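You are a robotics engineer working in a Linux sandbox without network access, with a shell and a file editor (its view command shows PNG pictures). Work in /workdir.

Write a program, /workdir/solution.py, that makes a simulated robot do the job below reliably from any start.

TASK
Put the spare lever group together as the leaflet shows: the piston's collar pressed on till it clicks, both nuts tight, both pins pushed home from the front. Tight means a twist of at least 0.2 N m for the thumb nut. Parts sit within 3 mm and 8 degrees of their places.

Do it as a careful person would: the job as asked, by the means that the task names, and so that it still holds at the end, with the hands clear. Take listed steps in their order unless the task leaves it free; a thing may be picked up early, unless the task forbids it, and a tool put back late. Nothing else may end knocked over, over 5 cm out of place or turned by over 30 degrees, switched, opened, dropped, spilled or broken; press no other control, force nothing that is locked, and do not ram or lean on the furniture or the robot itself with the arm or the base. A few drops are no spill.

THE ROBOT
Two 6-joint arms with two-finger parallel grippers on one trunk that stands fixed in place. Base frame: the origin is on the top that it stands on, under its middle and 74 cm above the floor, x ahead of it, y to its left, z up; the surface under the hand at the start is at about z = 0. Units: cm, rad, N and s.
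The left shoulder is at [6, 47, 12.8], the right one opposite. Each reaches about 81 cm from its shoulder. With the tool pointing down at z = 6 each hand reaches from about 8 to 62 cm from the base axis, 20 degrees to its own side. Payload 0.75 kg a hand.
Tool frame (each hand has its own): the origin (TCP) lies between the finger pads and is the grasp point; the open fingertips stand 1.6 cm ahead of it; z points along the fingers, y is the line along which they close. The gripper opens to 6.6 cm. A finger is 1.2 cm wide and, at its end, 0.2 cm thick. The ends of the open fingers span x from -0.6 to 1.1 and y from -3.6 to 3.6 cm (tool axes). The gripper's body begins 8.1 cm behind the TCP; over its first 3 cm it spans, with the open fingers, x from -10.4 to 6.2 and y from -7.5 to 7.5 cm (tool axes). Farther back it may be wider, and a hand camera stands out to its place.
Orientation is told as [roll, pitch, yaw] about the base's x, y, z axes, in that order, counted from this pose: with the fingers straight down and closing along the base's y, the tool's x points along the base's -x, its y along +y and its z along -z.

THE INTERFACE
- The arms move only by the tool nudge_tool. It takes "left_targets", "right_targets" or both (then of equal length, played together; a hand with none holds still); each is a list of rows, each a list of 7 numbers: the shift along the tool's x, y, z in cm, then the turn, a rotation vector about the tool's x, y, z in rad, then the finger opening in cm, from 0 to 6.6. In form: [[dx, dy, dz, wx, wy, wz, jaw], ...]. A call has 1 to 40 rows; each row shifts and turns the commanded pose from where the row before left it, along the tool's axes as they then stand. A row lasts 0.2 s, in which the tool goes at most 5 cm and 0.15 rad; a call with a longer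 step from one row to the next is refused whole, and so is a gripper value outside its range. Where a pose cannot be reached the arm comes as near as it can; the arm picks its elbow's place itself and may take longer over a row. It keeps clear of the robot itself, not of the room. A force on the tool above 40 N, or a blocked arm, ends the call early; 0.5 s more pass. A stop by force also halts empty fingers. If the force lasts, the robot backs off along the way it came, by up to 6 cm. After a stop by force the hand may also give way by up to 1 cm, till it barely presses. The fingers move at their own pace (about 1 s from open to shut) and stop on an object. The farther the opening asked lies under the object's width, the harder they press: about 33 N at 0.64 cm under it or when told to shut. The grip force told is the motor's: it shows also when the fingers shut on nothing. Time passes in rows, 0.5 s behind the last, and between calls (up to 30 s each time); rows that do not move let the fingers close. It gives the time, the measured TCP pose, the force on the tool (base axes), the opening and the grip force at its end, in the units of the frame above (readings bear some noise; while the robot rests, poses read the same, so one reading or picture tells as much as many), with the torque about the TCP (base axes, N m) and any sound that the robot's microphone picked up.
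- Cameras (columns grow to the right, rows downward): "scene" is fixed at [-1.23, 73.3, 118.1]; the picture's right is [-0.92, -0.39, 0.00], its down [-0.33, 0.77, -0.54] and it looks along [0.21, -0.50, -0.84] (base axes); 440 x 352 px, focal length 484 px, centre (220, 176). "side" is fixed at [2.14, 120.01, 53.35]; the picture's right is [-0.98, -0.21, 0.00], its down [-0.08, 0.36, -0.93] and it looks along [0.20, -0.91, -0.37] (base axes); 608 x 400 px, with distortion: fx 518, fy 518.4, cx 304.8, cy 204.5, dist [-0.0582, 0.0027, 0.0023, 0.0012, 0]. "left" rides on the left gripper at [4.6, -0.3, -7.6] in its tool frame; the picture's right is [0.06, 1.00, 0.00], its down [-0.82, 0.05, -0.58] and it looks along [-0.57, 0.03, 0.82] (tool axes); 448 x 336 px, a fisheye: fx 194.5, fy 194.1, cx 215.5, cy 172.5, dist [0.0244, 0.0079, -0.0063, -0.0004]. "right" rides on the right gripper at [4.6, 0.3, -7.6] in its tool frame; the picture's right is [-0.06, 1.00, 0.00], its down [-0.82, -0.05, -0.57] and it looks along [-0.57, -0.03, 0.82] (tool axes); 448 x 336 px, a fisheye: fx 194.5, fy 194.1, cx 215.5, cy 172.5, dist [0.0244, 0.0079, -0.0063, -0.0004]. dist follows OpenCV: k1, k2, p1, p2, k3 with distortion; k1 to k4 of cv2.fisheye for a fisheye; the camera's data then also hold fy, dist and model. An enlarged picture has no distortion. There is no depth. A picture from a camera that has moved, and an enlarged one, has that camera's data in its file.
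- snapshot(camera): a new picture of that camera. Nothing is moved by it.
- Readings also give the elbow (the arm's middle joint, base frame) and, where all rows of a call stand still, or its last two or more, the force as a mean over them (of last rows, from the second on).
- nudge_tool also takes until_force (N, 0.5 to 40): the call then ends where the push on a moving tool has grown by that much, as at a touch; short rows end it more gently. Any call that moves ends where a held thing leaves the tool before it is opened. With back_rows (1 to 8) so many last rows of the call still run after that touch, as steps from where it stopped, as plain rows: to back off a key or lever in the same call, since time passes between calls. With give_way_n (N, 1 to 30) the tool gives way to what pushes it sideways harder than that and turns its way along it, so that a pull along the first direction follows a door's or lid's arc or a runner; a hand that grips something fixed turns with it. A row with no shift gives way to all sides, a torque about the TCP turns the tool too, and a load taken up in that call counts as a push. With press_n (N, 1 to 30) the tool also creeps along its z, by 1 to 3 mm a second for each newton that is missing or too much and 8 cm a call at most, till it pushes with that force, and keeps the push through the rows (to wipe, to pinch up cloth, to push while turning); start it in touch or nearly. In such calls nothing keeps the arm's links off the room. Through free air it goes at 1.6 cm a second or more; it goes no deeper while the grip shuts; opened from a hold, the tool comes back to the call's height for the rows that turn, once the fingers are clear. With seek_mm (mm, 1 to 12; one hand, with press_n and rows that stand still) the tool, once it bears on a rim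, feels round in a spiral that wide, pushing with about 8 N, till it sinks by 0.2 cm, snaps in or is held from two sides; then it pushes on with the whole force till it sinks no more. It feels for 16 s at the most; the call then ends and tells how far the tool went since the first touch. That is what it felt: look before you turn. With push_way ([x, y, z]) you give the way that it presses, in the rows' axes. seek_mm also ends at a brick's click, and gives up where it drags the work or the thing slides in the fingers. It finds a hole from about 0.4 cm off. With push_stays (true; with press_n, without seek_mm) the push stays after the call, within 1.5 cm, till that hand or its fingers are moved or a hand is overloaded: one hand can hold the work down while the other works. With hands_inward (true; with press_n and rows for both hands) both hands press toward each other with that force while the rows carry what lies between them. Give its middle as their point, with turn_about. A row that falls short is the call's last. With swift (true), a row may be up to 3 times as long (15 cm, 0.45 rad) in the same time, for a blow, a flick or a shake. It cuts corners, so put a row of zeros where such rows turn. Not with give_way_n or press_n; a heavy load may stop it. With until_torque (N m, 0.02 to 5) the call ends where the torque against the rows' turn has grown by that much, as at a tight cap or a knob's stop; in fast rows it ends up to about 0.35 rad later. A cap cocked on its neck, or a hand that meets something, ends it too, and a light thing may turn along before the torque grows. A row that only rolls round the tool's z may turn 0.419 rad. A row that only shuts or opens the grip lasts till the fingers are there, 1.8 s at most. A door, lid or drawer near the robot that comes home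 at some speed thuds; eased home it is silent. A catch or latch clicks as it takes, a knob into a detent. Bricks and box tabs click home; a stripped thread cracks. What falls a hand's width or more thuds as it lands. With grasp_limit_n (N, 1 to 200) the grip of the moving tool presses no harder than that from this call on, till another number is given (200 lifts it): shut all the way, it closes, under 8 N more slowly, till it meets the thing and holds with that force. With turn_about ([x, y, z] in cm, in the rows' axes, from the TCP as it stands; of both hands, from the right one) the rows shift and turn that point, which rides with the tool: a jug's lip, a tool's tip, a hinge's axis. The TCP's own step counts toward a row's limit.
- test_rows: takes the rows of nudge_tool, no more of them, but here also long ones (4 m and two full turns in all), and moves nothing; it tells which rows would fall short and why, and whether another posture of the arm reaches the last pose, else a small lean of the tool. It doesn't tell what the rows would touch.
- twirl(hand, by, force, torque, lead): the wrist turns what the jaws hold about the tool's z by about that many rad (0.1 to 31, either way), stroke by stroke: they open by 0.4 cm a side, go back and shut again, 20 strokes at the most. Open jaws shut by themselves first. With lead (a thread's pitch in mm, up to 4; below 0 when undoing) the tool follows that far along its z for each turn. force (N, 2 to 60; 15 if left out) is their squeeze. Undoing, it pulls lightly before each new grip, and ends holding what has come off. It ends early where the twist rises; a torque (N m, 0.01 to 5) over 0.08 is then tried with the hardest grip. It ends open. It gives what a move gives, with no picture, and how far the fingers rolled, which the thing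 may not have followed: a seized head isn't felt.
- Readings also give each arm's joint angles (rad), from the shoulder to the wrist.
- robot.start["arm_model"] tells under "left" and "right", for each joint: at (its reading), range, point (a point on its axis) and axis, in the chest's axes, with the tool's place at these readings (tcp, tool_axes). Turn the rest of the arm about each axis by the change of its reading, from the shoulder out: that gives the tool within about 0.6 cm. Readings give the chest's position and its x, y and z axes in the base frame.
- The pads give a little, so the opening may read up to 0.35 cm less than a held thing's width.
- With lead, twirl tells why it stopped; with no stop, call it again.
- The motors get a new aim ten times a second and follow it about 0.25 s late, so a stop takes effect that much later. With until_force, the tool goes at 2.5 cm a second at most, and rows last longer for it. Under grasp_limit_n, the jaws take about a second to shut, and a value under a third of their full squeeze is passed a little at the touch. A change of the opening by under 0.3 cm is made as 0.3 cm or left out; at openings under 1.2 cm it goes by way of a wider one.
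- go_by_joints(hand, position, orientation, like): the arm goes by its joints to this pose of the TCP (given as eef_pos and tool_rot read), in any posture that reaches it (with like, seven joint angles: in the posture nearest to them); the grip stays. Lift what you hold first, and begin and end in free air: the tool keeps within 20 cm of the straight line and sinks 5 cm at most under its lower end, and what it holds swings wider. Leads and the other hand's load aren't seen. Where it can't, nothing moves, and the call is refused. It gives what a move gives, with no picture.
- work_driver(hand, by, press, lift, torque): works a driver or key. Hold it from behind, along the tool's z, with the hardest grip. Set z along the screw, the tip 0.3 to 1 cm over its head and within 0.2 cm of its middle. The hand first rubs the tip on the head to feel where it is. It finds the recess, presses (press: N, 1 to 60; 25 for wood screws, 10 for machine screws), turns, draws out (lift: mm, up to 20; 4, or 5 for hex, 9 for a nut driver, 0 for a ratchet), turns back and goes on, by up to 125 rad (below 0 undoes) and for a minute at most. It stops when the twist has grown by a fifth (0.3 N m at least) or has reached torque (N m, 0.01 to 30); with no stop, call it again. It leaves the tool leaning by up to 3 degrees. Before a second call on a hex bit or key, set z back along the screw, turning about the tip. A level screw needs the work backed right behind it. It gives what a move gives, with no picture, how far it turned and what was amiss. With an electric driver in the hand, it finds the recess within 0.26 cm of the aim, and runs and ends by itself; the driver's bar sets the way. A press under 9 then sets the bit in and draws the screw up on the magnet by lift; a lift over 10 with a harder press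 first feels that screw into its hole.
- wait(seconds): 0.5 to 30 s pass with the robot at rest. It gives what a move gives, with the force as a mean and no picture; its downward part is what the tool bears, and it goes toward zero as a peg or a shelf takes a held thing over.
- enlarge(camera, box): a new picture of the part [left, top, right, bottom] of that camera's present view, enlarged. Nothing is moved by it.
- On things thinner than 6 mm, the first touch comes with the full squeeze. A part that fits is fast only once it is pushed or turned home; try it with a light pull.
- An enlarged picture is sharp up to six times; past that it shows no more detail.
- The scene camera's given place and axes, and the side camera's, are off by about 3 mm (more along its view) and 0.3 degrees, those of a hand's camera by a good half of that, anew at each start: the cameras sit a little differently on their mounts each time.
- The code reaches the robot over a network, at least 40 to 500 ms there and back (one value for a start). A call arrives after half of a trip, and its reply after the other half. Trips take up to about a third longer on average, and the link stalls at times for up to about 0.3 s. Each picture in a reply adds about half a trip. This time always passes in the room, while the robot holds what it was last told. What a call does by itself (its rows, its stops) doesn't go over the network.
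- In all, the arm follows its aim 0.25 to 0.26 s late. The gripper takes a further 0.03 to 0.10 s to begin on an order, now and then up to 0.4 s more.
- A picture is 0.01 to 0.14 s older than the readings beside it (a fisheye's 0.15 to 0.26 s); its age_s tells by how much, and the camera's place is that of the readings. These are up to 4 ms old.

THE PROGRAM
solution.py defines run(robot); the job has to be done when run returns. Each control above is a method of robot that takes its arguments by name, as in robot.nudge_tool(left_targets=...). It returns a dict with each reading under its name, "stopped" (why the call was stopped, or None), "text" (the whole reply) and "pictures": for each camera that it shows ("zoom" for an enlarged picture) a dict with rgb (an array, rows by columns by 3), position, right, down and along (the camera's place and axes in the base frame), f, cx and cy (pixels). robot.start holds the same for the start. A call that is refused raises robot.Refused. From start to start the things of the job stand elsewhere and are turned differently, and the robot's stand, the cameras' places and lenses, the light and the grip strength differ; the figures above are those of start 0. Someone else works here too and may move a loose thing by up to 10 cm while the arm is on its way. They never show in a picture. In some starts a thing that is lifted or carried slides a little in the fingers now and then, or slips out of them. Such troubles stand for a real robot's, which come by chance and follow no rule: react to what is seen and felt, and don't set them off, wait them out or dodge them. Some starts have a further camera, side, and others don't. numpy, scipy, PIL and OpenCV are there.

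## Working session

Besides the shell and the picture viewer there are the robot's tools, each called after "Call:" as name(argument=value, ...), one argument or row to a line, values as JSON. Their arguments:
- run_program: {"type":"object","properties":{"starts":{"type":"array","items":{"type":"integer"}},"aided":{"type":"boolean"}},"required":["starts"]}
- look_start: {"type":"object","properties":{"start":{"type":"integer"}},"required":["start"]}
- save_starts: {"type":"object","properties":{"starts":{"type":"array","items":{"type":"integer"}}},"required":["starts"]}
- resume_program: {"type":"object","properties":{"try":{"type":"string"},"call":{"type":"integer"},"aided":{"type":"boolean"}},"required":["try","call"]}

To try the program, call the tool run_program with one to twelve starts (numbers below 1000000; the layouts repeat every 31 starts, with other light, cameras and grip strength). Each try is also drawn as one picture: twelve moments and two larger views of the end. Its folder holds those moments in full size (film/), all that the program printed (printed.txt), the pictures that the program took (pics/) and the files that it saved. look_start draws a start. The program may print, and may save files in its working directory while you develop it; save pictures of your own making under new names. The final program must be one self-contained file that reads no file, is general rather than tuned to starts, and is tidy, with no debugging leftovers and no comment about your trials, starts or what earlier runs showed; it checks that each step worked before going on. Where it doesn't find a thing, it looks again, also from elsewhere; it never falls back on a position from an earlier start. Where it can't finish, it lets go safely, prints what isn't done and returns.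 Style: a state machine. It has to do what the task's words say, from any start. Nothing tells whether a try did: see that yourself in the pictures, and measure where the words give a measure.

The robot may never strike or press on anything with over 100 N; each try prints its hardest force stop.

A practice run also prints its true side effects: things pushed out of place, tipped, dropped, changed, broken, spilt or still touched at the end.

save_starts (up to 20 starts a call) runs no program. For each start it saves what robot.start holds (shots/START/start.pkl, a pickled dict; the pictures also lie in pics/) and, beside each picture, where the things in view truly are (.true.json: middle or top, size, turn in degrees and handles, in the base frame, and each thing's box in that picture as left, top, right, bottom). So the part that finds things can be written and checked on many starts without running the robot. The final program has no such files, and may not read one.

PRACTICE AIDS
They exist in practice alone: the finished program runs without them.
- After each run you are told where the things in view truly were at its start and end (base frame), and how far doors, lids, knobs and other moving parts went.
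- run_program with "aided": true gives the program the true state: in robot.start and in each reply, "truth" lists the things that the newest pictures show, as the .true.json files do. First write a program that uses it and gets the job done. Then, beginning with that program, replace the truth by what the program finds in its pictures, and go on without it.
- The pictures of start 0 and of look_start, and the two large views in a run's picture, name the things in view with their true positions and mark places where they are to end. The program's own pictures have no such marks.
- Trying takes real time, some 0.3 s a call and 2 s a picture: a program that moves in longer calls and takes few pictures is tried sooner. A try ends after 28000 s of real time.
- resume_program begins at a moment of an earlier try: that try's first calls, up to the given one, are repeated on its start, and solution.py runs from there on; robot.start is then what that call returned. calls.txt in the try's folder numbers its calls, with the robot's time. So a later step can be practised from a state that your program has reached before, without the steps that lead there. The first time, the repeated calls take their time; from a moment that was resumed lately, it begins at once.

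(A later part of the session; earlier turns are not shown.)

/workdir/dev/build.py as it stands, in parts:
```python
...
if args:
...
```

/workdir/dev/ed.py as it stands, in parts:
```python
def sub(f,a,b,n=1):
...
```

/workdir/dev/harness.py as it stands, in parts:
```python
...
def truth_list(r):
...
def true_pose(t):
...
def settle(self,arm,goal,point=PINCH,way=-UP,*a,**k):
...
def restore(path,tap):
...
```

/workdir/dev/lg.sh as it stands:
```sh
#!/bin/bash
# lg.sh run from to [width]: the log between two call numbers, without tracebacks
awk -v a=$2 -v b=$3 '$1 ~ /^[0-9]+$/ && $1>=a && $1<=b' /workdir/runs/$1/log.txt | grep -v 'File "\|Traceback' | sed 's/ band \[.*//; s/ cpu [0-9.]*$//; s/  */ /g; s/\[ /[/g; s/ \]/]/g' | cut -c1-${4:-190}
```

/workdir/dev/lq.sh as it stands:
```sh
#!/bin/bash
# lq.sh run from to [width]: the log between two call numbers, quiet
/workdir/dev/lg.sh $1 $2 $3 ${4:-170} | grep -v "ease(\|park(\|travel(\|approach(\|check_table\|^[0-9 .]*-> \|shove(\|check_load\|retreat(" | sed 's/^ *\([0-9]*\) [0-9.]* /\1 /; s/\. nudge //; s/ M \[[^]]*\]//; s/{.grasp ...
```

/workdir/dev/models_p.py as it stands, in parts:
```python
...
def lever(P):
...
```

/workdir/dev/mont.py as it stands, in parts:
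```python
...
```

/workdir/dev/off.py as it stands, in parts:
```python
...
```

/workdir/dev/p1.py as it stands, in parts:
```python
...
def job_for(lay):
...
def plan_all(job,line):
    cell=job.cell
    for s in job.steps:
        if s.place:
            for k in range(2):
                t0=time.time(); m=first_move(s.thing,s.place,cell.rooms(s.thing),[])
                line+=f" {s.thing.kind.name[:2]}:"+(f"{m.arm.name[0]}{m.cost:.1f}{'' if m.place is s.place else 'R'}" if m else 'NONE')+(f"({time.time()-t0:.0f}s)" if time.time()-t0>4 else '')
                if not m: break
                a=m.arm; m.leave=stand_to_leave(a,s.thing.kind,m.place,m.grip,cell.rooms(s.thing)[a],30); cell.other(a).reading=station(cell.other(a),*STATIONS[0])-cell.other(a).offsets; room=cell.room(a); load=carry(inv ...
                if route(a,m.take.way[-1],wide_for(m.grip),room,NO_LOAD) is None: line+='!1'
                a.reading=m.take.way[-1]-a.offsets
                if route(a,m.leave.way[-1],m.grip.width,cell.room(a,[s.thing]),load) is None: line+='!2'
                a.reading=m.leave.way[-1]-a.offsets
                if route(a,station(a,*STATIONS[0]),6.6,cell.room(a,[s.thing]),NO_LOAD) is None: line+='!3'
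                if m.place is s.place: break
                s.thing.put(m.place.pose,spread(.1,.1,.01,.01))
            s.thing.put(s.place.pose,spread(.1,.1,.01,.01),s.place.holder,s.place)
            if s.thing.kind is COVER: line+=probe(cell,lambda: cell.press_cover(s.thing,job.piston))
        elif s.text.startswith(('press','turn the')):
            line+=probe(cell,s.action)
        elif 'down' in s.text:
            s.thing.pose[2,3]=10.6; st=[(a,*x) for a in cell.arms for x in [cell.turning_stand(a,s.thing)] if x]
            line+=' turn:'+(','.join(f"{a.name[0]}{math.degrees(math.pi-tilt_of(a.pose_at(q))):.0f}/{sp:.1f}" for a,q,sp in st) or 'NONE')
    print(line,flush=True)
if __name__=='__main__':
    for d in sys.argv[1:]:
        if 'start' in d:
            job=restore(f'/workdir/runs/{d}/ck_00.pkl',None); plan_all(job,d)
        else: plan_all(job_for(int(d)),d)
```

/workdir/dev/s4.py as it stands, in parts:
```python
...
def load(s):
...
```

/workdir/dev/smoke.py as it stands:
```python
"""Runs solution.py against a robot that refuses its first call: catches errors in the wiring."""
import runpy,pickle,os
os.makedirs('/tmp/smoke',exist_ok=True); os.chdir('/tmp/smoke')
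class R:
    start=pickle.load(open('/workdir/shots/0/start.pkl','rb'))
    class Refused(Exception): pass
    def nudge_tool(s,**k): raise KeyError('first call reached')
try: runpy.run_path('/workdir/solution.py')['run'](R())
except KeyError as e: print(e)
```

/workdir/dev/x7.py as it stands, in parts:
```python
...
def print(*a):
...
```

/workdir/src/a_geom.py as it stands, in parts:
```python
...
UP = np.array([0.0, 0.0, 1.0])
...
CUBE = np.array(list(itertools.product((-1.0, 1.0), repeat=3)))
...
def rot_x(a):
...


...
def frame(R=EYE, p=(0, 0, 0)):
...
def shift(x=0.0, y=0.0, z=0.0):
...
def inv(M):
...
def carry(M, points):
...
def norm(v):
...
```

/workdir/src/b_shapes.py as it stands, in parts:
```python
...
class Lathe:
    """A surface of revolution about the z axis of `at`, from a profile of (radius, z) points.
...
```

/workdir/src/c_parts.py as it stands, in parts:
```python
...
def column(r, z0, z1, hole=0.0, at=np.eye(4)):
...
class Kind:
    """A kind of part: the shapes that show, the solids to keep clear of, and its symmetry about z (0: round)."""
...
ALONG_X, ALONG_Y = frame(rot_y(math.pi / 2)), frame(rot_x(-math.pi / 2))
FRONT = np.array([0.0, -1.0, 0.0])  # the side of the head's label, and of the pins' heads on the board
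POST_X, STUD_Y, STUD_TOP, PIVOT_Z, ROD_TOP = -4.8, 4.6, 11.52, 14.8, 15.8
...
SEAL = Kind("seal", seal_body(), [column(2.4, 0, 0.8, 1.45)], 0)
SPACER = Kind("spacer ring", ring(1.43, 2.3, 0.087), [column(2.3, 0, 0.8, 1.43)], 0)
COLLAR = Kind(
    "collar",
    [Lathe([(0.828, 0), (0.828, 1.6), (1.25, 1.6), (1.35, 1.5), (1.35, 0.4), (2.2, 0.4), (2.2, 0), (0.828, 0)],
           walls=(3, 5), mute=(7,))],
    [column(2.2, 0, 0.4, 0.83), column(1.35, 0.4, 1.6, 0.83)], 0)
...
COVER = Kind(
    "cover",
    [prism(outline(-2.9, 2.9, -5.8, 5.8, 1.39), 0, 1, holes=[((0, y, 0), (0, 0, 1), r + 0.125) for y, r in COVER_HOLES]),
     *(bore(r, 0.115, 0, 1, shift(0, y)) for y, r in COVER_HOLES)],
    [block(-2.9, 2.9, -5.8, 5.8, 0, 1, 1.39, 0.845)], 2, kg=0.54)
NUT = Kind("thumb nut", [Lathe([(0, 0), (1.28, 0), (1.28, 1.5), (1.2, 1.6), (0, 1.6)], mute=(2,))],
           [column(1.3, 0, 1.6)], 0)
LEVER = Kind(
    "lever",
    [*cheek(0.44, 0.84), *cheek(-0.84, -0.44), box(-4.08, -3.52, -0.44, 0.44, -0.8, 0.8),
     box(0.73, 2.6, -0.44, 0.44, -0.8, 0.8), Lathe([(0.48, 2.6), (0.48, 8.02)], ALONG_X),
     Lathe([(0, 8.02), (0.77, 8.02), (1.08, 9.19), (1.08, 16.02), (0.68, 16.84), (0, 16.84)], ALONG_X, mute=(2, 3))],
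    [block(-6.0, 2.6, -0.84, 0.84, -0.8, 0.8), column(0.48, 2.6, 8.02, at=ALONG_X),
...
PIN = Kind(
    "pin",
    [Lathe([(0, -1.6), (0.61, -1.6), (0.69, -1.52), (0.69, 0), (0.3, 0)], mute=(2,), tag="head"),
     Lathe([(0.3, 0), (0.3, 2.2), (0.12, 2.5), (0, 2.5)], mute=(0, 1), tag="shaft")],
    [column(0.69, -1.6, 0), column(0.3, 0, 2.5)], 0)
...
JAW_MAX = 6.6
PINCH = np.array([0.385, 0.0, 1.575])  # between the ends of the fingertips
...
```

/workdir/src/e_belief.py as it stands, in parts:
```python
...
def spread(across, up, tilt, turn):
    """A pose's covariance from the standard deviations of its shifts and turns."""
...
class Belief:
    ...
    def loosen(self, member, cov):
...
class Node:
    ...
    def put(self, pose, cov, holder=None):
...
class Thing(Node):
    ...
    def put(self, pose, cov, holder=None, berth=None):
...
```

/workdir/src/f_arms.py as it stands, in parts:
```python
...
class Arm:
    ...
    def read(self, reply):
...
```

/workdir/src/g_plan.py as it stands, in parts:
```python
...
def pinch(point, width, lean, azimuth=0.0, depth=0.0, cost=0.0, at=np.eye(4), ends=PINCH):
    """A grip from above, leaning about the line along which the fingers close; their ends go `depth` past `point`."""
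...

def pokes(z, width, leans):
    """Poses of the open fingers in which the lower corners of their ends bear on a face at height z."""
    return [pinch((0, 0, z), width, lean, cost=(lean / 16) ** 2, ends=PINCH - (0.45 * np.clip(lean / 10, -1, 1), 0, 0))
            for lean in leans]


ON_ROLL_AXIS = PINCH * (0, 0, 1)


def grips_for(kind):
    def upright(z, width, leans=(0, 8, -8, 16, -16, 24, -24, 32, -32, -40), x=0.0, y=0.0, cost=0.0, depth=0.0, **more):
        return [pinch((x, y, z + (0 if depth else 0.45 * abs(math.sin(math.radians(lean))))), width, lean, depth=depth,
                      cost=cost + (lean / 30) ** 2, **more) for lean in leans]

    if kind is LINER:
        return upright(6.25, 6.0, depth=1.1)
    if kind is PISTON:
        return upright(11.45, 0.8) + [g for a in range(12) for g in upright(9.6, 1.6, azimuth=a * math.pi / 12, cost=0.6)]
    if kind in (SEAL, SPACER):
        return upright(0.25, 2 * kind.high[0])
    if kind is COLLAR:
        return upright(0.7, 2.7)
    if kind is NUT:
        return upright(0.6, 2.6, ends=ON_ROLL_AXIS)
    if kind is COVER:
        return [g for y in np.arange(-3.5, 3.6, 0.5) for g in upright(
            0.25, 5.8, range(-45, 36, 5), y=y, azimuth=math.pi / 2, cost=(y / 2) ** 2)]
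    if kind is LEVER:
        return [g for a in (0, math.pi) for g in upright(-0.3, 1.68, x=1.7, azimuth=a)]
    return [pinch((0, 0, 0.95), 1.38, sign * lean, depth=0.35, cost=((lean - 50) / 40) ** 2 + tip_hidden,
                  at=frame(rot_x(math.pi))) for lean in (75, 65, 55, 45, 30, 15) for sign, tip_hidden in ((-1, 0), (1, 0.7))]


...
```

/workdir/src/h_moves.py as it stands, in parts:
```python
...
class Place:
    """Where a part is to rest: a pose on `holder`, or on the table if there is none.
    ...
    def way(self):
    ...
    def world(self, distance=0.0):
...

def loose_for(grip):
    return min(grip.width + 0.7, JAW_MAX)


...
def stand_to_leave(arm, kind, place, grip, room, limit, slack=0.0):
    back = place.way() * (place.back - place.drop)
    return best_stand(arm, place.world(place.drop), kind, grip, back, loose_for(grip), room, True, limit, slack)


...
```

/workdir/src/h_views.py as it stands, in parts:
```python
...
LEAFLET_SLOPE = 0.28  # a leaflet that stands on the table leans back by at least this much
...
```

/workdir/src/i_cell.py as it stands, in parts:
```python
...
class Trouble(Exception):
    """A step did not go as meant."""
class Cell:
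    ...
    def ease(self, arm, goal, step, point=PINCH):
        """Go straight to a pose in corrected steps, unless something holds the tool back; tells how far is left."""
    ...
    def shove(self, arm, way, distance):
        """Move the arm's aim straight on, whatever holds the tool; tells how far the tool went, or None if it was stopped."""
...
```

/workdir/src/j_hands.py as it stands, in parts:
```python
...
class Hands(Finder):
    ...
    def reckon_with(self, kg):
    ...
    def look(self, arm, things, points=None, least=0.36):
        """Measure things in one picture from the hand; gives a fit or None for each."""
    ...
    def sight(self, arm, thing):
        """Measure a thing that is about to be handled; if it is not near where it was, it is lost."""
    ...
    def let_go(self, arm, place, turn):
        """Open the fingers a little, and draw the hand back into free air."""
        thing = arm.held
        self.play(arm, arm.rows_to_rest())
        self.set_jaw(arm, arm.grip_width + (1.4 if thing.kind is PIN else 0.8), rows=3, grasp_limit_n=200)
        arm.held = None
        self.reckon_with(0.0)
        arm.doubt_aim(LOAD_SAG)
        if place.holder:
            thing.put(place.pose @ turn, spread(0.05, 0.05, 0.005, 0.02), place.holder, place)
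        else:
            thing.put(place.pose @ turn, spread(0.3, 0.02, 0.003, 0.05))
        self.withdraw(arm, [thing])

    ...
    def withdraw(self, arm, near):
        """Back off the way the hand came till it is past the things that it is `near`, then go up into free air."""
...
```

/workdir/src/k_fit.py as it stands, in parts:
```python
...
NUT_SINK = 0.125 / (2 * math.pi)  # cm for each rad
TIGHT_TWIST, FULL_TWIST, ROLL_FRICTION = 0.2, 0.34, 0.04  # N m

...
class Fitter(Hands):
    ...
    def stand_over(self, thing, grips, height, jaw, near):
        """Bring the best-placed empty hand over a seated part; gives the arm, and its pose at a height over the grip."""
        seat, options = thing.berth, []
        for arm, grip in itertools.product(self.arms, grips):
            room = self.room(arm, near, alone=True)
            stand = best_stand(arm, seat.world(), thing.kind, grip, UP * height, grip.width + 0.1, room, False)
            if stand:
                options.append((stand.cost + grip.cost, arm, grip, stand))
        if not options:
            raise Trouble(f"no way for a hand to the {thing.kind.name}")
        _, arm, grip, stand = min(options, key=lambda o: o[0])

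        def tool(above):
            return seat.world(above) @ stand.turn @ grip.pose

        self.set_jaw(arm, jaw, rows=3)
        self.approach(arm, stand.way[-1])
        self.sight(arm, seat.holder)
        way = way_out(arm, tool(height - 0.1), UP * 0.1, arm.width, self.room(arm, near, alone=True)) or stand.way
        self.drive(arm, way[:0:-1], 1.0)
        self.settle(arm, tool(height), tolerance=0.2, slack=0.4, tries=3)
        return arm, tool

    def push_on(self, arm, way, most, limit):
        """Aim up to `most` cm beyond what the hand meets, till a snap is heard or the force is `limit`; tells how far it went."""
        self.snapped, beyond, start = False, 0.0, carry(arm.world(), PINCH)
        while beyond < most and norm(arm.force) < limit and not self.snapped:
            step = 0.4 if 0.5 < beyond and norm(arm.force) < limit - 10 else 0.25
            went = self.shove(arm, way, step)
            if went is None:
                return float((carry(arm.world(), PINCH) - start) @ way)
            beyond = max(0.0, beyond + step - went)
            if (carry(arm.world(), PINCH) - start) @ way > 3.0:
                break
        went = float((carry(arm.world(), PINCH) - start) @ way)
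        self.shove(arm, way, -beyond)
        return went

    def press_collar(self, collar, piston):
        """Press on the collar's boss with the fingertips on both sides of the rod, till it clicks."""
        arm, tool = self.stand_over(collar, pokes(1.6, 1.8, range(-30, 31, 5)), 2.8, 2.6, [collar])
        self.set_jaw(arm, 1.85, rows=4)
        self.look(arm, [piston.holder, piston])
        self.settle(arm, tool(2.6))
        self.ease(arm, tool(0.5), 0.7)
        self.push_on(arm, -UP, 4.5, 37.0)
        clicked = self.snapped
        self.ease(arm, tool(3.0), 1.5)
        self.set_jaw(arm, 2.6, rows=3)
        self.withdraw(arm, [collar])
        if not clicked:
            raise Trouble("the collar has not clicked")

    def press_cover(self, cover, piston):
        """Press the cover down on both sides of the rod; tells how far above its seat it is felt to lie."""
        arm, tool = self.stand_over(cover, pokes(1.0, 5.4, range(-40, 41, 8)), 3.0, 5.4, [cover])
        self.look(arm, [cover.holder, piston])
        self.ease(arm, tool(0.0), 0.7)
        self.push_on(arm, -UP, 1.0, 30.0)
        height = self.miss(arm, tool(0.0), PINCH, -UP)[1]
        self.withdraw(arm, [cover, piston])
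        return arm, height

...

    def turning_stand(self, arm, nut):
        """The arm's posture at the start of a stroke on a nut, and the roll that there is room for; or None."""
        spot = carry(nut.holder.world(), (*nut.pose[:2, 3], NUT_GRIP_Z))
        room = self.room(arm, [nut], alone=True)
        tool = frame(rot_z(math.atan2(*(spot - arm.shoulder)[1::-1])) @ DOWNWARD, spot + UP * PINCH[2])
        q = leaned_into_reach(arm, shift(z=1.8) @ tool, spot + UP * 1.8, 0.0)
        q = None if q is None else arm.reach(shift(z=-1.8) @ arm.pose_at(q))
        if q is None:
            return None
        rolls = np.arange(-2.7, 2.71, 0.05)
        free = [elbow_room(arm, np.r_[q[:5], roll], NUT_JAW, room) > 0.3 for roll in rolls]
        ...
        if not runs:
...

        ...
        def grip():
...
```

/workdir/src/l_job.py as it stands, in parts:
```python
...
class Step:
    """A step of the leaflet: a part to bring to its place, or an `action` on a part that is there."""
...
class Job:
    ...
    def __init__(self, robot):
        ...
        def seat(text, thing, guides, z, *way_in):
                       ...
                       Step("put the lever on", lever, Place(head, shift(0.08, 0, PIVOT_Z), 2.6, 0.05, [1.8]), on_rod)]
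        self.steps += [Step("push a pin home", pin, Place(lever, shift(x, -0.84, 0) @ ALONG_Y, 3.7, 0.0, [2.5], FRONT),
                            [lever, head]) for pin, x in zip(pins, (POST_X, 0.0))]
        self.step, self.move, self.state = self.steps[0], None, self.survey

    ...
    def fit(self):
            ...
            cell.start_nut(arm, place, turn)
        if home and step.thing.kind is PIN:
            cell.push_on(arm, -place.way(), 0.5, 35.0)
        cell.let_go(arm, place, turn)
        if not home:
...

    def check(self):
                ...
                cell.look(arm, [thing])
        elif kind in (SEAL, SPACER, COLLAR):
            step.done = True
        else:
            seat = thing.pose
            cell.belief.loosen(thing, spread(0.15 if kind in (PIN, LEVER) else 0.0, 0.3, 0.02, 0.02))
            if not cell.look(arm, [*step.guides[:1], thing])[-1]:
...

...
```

```bash
cd /workdir; cat > /tmp/t3.py <<'E'
exec(open('/workdir/dev/off.py').read())
np.set_printoptions(precision=2,suppress=True,linewidth=200)
run,a,b=sys.argv[1],int(sys.argv[2]),int(sys.argv[3]); H=None; last=None
for n,name,k,r in pickle.load(open(f'/workdir/runs/{run}/calls.pkl','rb')):
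    L=truth_list(r)
    for t in L:
        if t['name']=='spare group head': H=inv(true_pose(t))
    if a<=n<=b:
        s=' '.join(str(carry(H,t['centre']).round(1))+str(t.get('tilt','')) for t in L if t['name']=='thumb nut' and t['centre'][2]>8)
        if s!=last and s: print(n,s)
        last=s
E
python3 /tmp/t3.py 046_start24 395 600 | tr '\n' ';'; echo; dev/lq.sh 046_start24 385 424 200 | grep -a "see\|settled"; ls runs/046_start24/v04[2-7]*
```

```text
410 [-0.2  4.4 17. ]1;411 [-0.3  4.5 17.1]0;413 [ 0.1  4.4 16.3]0;415 [-0.1  4.6 13.3]1;416 [ 0.   4.6 12.6]1;418 [ 0.   4.6 12.1]0;425 [ 0.   4.6 12.4]0;426 [-0.1  4.7 12.5]0;427 [-0.1  4.6 12.5]0;428 [ 0.   4.6 12.5]0;432 [ 0.   4.6 12.2]1;435 [ 0.   4.6 12.1]0;439 [ 0.   4.6 12.2]0;442 [ 0.   4.5 12.2]0;443 [ 0.   4.6 12.2]0;445 [ 0.   4.6 12.2]1;446 [ 0.   4.6 12.1]0;453 [ 0.   4.6 12.2]2;455 [ 0.2  4.4 12.5]2;456 [ 0.1  4.6 12.9]1;457 [ 0.1  4.6 12.5]2;458 [ 0.   4.6 12.1]0;467 [ 0.   4.6 12.3]0;468 [ 0.   4.6 12.5]0;469 [ 0.   4.7 12.5]1;470 [ 0.   4.6 12.2]0;471 [ 0.   4.6 12.7]0;472 [ 0.   4.6 12.1]0;481 [-0.1  4.7 19.4]1;483 [ 0.2  4.8 16.4]2;485 [-0.1  4.5 12.8]1;486 [ 0.2  4.6 13.3]2;487 [ 0.   4.7 12.8]2;488 [ 0.   4.5 12.4]1;490 [ 0.   4.6 12.1]0;491 [ 0.   4.6 13. ]1;492 [ 0.   4.6 12.5]0;495 [ 0.   4.6 12.1]0;502 [-0.1  4.6 12.7]0;504 [-0.2  4.7 12.7]2;505 [ 0.   4.6 12.5]2;506 [ 0.   4.7 12.4]1;507 [ 0.   4.6 12.9]1;508 [ 0.   4.6 12.1]0;519 [ 0.   4.6 12.2]0;521 [ 0.   4.6 12.3]0;522 [ 0.1  4.6 12.5]0;523 [ 0.   4.6 12.2]4;526 [ 0.   4.6 12.2]3;527 [ 0.   4.6 12.1]0;528 [ 0.   4.6 12.2]0;530 [ 0.   4.6 12.3]1;532 [ 0.2  4.4 12.4]2;533 [ 0.   4.7 12.8]1;534 [ 0.1  4.6 12.6]1;535 [ 0.   4.6 12.1]0;542 [ 0.   4.6 12.2]0;544 [ 0.1  4.5 12.4]1;545 [ 0.   4.7 13.2]0;546 [ 0.2  4.5 12.7]1;547 [ 0.1  4.6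 12.6]1;549 [ 0.   4.6 12.1]0;556 [ 0.   4.6 12.4]1;558 [ 0.   4.7 19.8]1;559 [ 0.   4.7 19.9]1;560 [ 7.1 -9.4 21.3]48;561 [  0.2 -12.1  18.2]1;588 [ 0.3  4.7 18.1]1;590 [ 0.3  4.7 16.4]1;592 [ 0.2  4.5 13.7]1;593 [ 0.   4.6 13.1]1;595 [ 0.1  4.7 13.1]1;596 [ 0.1  4.6 12.8]1;597 [ 0.1  4.6 12.9]1;598 [ 0.1  4.4 12.9]0;600 [ 0.1  4.6 12.4]1;
400 see parts board OK score 0.76 n 252 chi 1.4 off [0.04 0.03 0.04] [-0.1 -0.1 -0.1] sd 0.17 err [0.47 0.31 0.] tilt 0.1/0 yaw -95.1/-95.0
401 see thumb nut OK score 0.80 n 39 chi 0.5 off [-0.04 0.12 0.01] [0.1 0. -0.] sd 0.22 err [0.59 0.22 -0.01] tilt 0.1/0 yaw 0.1/-95.0
402 settled across 0.05 along -0.02 turn 0.3
403 see thumb nut OK score 0.84 n 54 chi 0.8 off [0.01 0.02 -0.04] [-0. -0. -0.] sd 0.11 err [0.59 0.24 -0.] tilt 0.1/0 yaw 0.1/-95.0
403 settled across 0.06 along -0.05 turn 0.3
405 settled across 0.02 along 0.05 turn 0.4
409 see thumb nut OK score 0.80 n 61 chi 2.5 off [0.02 0.08 -0.18] [-0.6 -0. 0.] sd 0.14 err [0.64 0.31 0.15] tilt 0.5/0 yaw 60.4/-95.0
414 see thumb nut OK score 0.65 n 53 chi 0.3 off [0.01 0.03 -0.03] [-0.3 -0. 0.] sd 0.09 err [0.33 0.35 0.13] tilt 0.6/0 yaw -89.5/115.0
414 see group head OK score 0.76 n 262 chi 4.7 off [-0.05 -0.02 -0.07] [0.1 -0.4 0.1] sd 0.20 err [0.37 0.31 0.02] tilt 0.1/0 yaw -89.5/-90.0
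415 settled across 0.09 along 0.12 turn 0.2
417 see thumb nut OK score 0.58 n 51 chi 1.1 off [-0. 0.01 -0.08] [-0.7 0.1 0.] sd 0.09 err [0.34 0.33 0.26] tilt 0.7/1 yaw -89.6/114.0
417 see group head OK score 0.76 n 261 chi 1.1 off [-0. -0.04 0.01] [0.1 -0.1 -0.] sd 0.06 err [0.38 0.31 0.02] tilt 0.1/0 yaw -89.5/-90.0
417 settled across 0.03 along 0.04 turn 0.7
424 see thumb nut OK score 0.58 n 51 chi 0.3 off [-0. 0.01 -0.07] [-0.6 0.2 0.] sd 0.14 err [0.34 0.34 0.31] tilt 0.8/0 yaw -89.7/114.0
424 see group head OK score 0.76 n 260 chi 1.2 off [-0. -0.01 0.03] [0.1 -0.1 0.] sd 0.05 err [0.37 0.3 0.02] tilt 0.1/0 yaw -89.5/-90.0
runs/046_start24/v0424.jpg
runs/046_start24/v0426.jpg
runs/046_start24/v0438.jpg
runs/046_start24/v0440.jpg
runs/046_start24/v0452.jpg
runs/046_start24/v0454.jpg
runs/046_start24/v0464.jpg
runs/046_start24/v0466.jpg
runs/046_start24/v0478.jpg
```

```bash
cd /workdir; python3 dev/mont.py /tmp/m.png 2 620 runs/046_start24/v0409.jpg runs/046_start24/v0438.jpg runs/046_start24/v0464.jpg $(ls runs/046_start24/v06[0-1]*.jpg | head -1)
```

```text
(no output)
```

View /tmp/m.png

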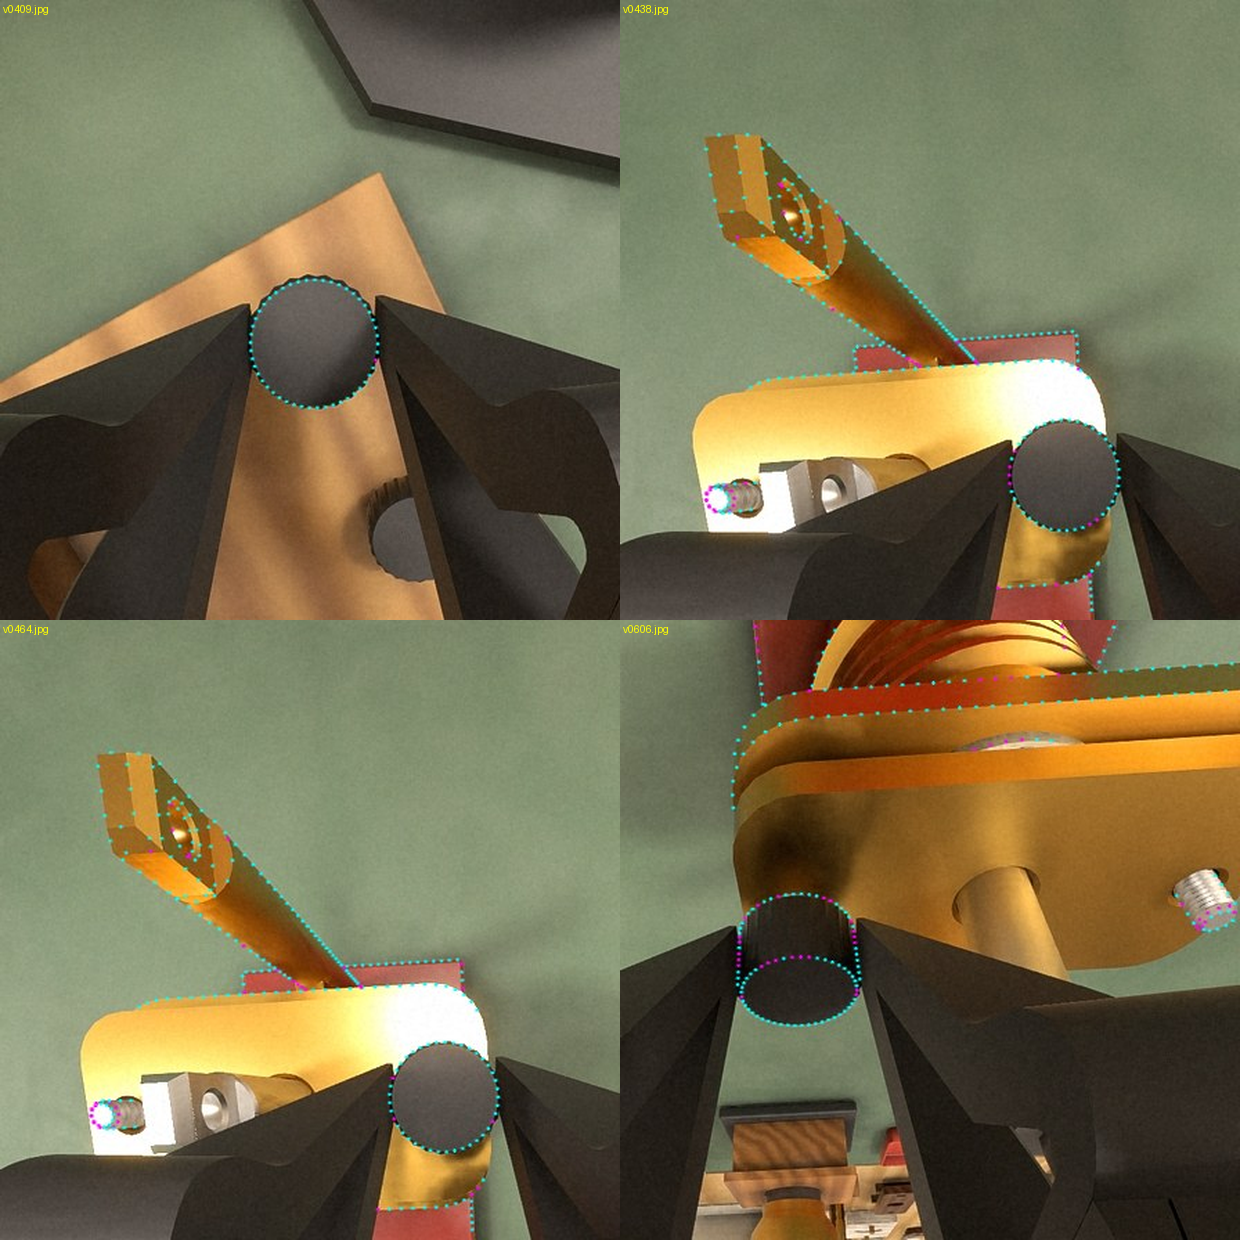

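```bash
cd /workdir; cat > /tmp/e2.py <<'E'
exec(open('dev/ed.py').read())
sub('c_parts.py','''NUT = Kind("thumb nut", [Lathe([(0, 0), (1.28, 0), (1.28, 1.5), (1.2, 1.6), (0, 1.6)], mute=(2,))],
           [column(1.3, 0, 1.6)], 0)''','''NUT = Kind("thumb nut", [Lathe([(0, 0), (1.28, 0), (1.25, 1.53), (0, 1.53)])], [column(1.3, 0, 1.6)], 0)''')
sub('h_moves.py','''def loose_for(grip):
    return min(grip.width + 0.7, JAW_MAX)''','''def loose_for(width):
    return min(width + (1.4 if width < 2 else 0.8), JAW_MAX)''')
sub('h_moves.py','loose_for(grip), room','loose_for(grip.width), room')
sub('j_hands.py','arm.grip_width + (1.4 if thing.kind is PIN else 0.8), rows=3','loose_for(arm.grip_width), rows=3')
sub('g_plan.py','''def pokes(z, width, leans):
    """Poses of the open fingers in which the lower corners of their ends bear on a face at height z."""
    return [pinch((0, 0, z), width, lean, cost=(lean / 16) ** 2, ends=PINCH - (0.45 * np.clip(lean / 10, -1, 1), 0, 0))
            for lean in leans]


ON_ROLL_AXIS = PINCH * (0, 0, 1)
''','''def poke(z, width, lean, cost, at=np.eye(4)):
    """A pose of the fingers in which the lower corners of their ends bear on a face at height z."""
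    return pinch((0, 0, z), width, lean, cost=cost, at=at, ends=PINCH - (0.45 * np.clip(lean / 10, -1, 1), 0, 0))


ON_ROLL_AXIS = PINCH * (0, 0, 1)
HEAD_UP = frame(rot_x(math.pi))  # a pin's frame, turned over
PIN_LEANS = [(sign * lean, ((lean - 50) / 40) ** 2 + tip_hidden)
             for lean in (75, 65, 55, 45, 30, 15) for sign, tip_hidden in ((-1, 0), (1, 0.7))]
''')
sub('g_plan.py','''    return [pinch((0, 0, 0.95), 1.38, sign * lean, depth=0.35, cost=((lean - 50) / 40) ** 2 + tip_hidden,
                  at=frame(rot_x(math.pi))) for lean in (75, 65, 55, 45, 30, 15) for sign, tip_hidden in ((-1, 0), (1, 0.7))]''',
'''    return [pinch((0, 0, 0.95), 1.38, lean, depth=0.35, cost=cost, at=HEAD_UP) for lean, cost in PIN_LEANS]''')
sub('k_fit.py','''        seat, options = thing.berth, []
''','''        seat, options = thing.berth, []
        out = seat.way()
''')
sub('k_fit.py','grip, UP * height, grip.width','grip, out * height, grip.width')
sub('k_fit.py','''tool(height - 0.1), UP * 0.1, arm.width''','''tool(height - 0.1), out * 0.1, arm.width''')
sub('k_fit.py','''        self.settle(arm, tool(height), tolerance=0.2, slack=0.4, tries=3)
''','''        self.settle(arm, tool(height), way=-out, tolerance=0.2, slack=0.4, tries=3)
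        arm.lane = out
''')
sub('k_fit.py','''        arm, tool = self.stand_over(collar, pokes(1.6, 1.8, range(-30, 31, 5)), 2.8, 2.6, [collar])
''','''        pokes = [poke(1.6, 1.8, lean, (lean / 16) ** 2) for lean in range(-30, 31, 5)]
        arm, tool = self.stand_over(collar, pokes, 2.8, 2.6, [collar])
''')
sub('k_fit.py','''        arm, tool = self.stand_over(cover, pokes(1.0, 5.4, range(-40, 41, 8)), 3.0, 5.4, [cover])
''','''        pokes = [poke(1.0, 5.4, lean, (lean / 16) ** 2) for lean in range(-40, 41, 8)]
        arm, tool = self.stand_over(cover, pokes, 3.0, 5.4, [cover])
''')
sub('k_fit.py','''    def push_on(self, arm, way, most, limit):
        """Aim up to `most` cm beyond what the hand meets, till a snap is heard or the force is `limit`; tells how far it went."""
        self.snapped, beyond, start = False, 0.0, carry(arm.world(), PINCH)
        while beyond < most and norm(arm.force) < limit and not self.snapped:
            step = 0.4 if 0.5 < beyond and norm(arm.force) < limit - 10 else 0.25
            went = self.shove(arm, way, step)
            if went is None:
                return float((carry(arm.world(), PINCH) - start) @ way)
            beyond = max(0.0, beyond + step - went)
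            if (carry(arm.world(), PINCH) - start) @ way > 3.0:
                break
        went = float((carry(arm.world(), PINCH) - start) @ way)
        self.shove(arm, way, -beyond)
        return went
''','''    def push_down(self, arm, most, limit):
        """Aim up to `most` cm below what the hand meets, till a snap is heard or the force is `limit`."""
        self.snapped, beyond, sunk = False, 0.0, 0.0
        while beyond < most and sunk < 3.0 and norm(arm.force) < limit and not self.snapped:
            step = 0.4 if 0.5 < beyond and norm(arm.force) < limit - 10 else 0.25
            went = self.shove(arm, -UP, step)
            if went is None:
                return
            beyond, sunk = max(0.0, beyond + step - went), sunk + went
        self.shove(arm, UP, beyond)
''')
sub('k_fit.py','self.push_on(arm, -UP, 4.5, 37.0)','self.push_down(arm, 4.5, 37.0)')
sub('k_fit.py','self.push_on(arm, -UP, 1.0, 30.0)','self.push_down(arm, 1.0, 30.0)')
sub('k_fit.py','''    def turning_stand(self''','''    def gauge_pin(self, arm, pin):
        """How far the head of a pin that is in its holes is seen to stand off the lever."""
        self.belief.loosen(pin, np.diag([0.03, 0.25, 0.06, 0.07, 0.01, 0.07]) ** 2)
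        if not self.look(arm, [pin.holder, pin], carry(pin.world(), CUBE * 2.5))[1]:
            self.sight(arm, pin)
        return float((pin.pose - pin.berth.pose)[:3, 3] @ FRONT)

    def push_pin(self, pin):
        """Push a pin on with the shut fingertips, slowly, till its head is seen to lie on the lever."""
        pokes = [poke(1.6, 0.0, lean, cost, HEAD_UP) for lean, cost in PIN_LEANS]
        arm, tool = self.stand_over(pin, pokes, 1.6, 0.0, [pin])
        out = self.gauge_pin(arm, pin)
        for beyond in (0.05, 0.15, 0.25):
            if out < PIN_HOME:
                break
            self.settle(arm, tool(out + 0.6), way=-arm.lane, tolerance=0.12, tries=3)
            self.ease(arm, tool(-beyond), 0.35)
            self.ease(arm, tool(0.6), 0.3)
            self.ease(arm, tool(1.6), 1.0)
            out = self.gauge_pin(arm, pin)
        self.withdraw(arm, [pin])
        if out > 2 * PIN_HOME:
            raise Trouble(f"the pin stands {out:.2f} cm out")

    def turning_stand(self''')
sub('k_fit.py','''TIGHT_TWIST,''','''PIN_HOME = 0.09
TIGHT_TWIST,''')
sub('l_job.py','''        self.steps += [Step("push a pin home", pin, Place(lever, shift(x, -0.84, 0) @ ALONG_Y, 3.7, 0.0, [2.5], FRONT),
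                            [lever, head]) for pin, x in zip(pins, (POST_X, 0.0))]
''','''        self.steps += [Step("put a pin in", pin, Place(lever, shift(x, -0.84, 0) @ ALONG_Y, 3.7, 0.08, [2.5], FRONT),
                            [lever, head]) for pin, x in zip(pins, (POST_X, 0.0))]
        self.steps += [Step("push a pin home", pin, action=partial(cell.push_pin, pin)) for pin in reversed(pins)]
''')
sub('l_job.py','''        if home and step.thing.kind is PIN:
            cell.push_on(arm, -place.way(), 0.5, 35.0)
''','')
sub('l_job.py','''        elif kind in (SEAL, SPACER, COLLAR):
''','''        elif kind is PIN:
            step.done = cell.gauge_pin(arm, thing) < 0.8
        elif kind in (SEAL, SPACER, COLLAR):
''')
sub('l_job.py','0.15 if kind in (PIN, LEVER) else 0.0','0.15 * (kind is LEVER)')
sub('/workdir/dev/p1.py',"s.text.startswith(('press','turn the'))","s.text.startswith(('press','turn the','push'))")
sub('/workdir/dev/p1.py',"t0=time.time(); m=first_move","t0=time.time(); cell.reckon_with(s.thing.kind.kg); m=first_move")
sub('/workdir/dev/p1.py',"            if s.thing.kind is COVER: line","            cell.reckon_with(0.0)\n            if s.thing.kind is COVER: line")
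E
python3 /tmp/e2.py; grep -n "push_on\|pokes(" src/*.py dev/harness.py; grep -n "traced\|for n in" dev/harness.py | head
```

```text
dev/harness.py:152:traced(Fitter,'stand_over','push_on','press_collar','press_cover','square_piston','start_nut','grasp_nut','run_down','tighten')
62:def traced(cls,*names):
96:traced(Cell,'travel','ease')
97:traced(Hands,'take','bring','let_go','park','withdraw')
149:traced(Finder,'spot','go_to_station','search','search_with')
151:traced(Hands,'sight','find_load','draw_out','retreat','check_load','approach')
152:traced(Fitter,'stand_over','push_on','press_collar','press_cover','square_piston','start_nut','grasp_nut','run_down','tighten')
153:traced(Finder,'seen_at_haunt','sight_tongue','check_table')
154:traced(Cell,'shove')
```

```bash
cd /workdir; sed -i "s/'push_on'/'push_down','push_pin'/" dev/harness.py; cat > /tmp/t4.py <<'E'
exec(open('/workdir/dev/p1.py').read().split("if __name__")[0])
# real clutter of an old run, leaned as the new code would; layout from the checkpoint
for d in sys.argv[1:]:
    old=restore(f'/workdir/runs/{d}/ck_00.pkl',None); job=job_for(int(d.split('start')[1])); cl=old.cell.clutter
    foot=cl.solid[:,:,0]; walls=ndimage.maximum_filter(ndimage.uniform_filter(foot*1.0,19,mode='nearest')>0.88,25)
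    cl.solid&=~walls[:,:,None]|np.dstack([np.roll(foot,int(z*LEAFLET_SLOPE),0) for z in range(29)])
    cl.field=ndimage.distance_transform_edt(~cl.solid)-0.5
    job.cell.clutter=cl
    for a,b in zip(job.cell.things,old.cell.things):
        if not b.holder: a.put(b.pose,spread(.1,.1,.01,.01))
    plan_all(job,d)
E
(python3 /tmp/t4.py 046_start15 046_start1 046_start13 046_start24 & python3 /tmp/t4.py 046_start23 046_start12 046_start20 046_start30; wait) 2>&1 | cut -c1-330
```

```text
046_start15 li:l1.0 pi:l1.0 se:l0.7 sp:l0.7 se:r2.5 co:l3.5 [l6] co:r0.0R co:l1.6 [l8] th:r1.8 turn:l3/1.7,r16/1.5 th:r0.5 turn:l0/1.8,r3/1.8 [l20] le:r1.2 pi:r0.4 pi:r0.5 [r38] [r45]
046_start23 li:r1.1 pi:l0.8 se:l0.6 sp:l5.8 se:l0.6 co:l0.3 [l5] co:r0.1R(4s) co:l1.7 [l8] th:r2.3 turn:l0/1.8,r18/1.3 th:r0.6 turn:l0/1.8,r3/1.8 [l20] le:r1.5 pi:r0.3 pi:r0.4 [r45] [r45]
046_start12 li:l0.1 pi:l0.4 se:l0.1 sp:l0.2 se:l0.2 co:l0.1 [l0] co:r0.5R(7s) co:l1.2 [l0] th:r0.0R th:l0.1 turn:l0/1.8 th:r1.5 turn:l0/1.8,r19/2.0 [l10] le:r0.2R le:l0.5 pi:r0.7 pi:r0.4 [r45] [l35]
046_start1 li:l0.0 pi:l0.2 se:l0.3 sp:l0.0 se:l0.0 co:l0.0 [l0] co:r0.1R(9s) co:l3.1 [l0] th:r1.8 turn:l0/1.8,r22/1.8 th:r1.5 turn:l0/1.8,r20/2.0 [l0] le:r1.6 pi:r1.2 pi:r0.8 [l38] [l35]
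046_start13 li:l1.4 pi:l1.9 se:l1.4 sp:l1.4 se:l1.4 co:l1.4 [l23] co:r0.1R co:l2.0 [r28] th:r1.3 turn:l22/0.3,r15/2.0 th:r1.8 turn:l0/1.8,r19/1.7 [r30] le:r1.4 pi:r1.7 pi:r0.6 [l52] [l52]
046_start20 li:l0.0 pi:l0.0 se:r0.7 sp:l0.0 se:l0.2 co:l0.0 [l0] co:r3.9(4s) [l0] th:r1.3 turn:l0/1.8,r10/1.6 th:r0.5 turn:l0/1.8,r0/1.7 [l0] le:r0.8 pi:r3.8 pi:r2.4 [l29] [l50]
046_start24 li:r1.7 pi:l1.5 se:l1.5 sp:l0.9 se:r0.8 co:l0.7 [r14] co:r2.6 [l16] th:r1.2 turn:l8/1.6,r9/1.6 th:r0.5 turn:l0/1.8,r0/1.8 [l20] le:r0.8 pi:r0.4 pi:r0.5 [r38] [r38]
046_start30 li:l0.0 pi:l0.3 se:l0.9 sp:l0.1 se:l0.1 co:l0.0 [l0] co:r0.1R co:l1.1 [l0] th:r2.6 turn:l0/1.7,r32/2.0 th:r0.0R th:l0.0 turn:l0/1.8 [l0] le:r0.2R le:l0.0 pi:r0.4R pi:l0.9 pi:r0.5R pi:l0.9 [l38] [l38]
```

```bash
cd /workdir; python3 dev/build.py x7.py tries=4 && python3 dev/smoke.py 2>&1 | tail -2; python3 dev/lint.py | grep -v "unused local" | head -20
```

```text
2733 lines

calls 0 t 0 real 0 cpu 1
```

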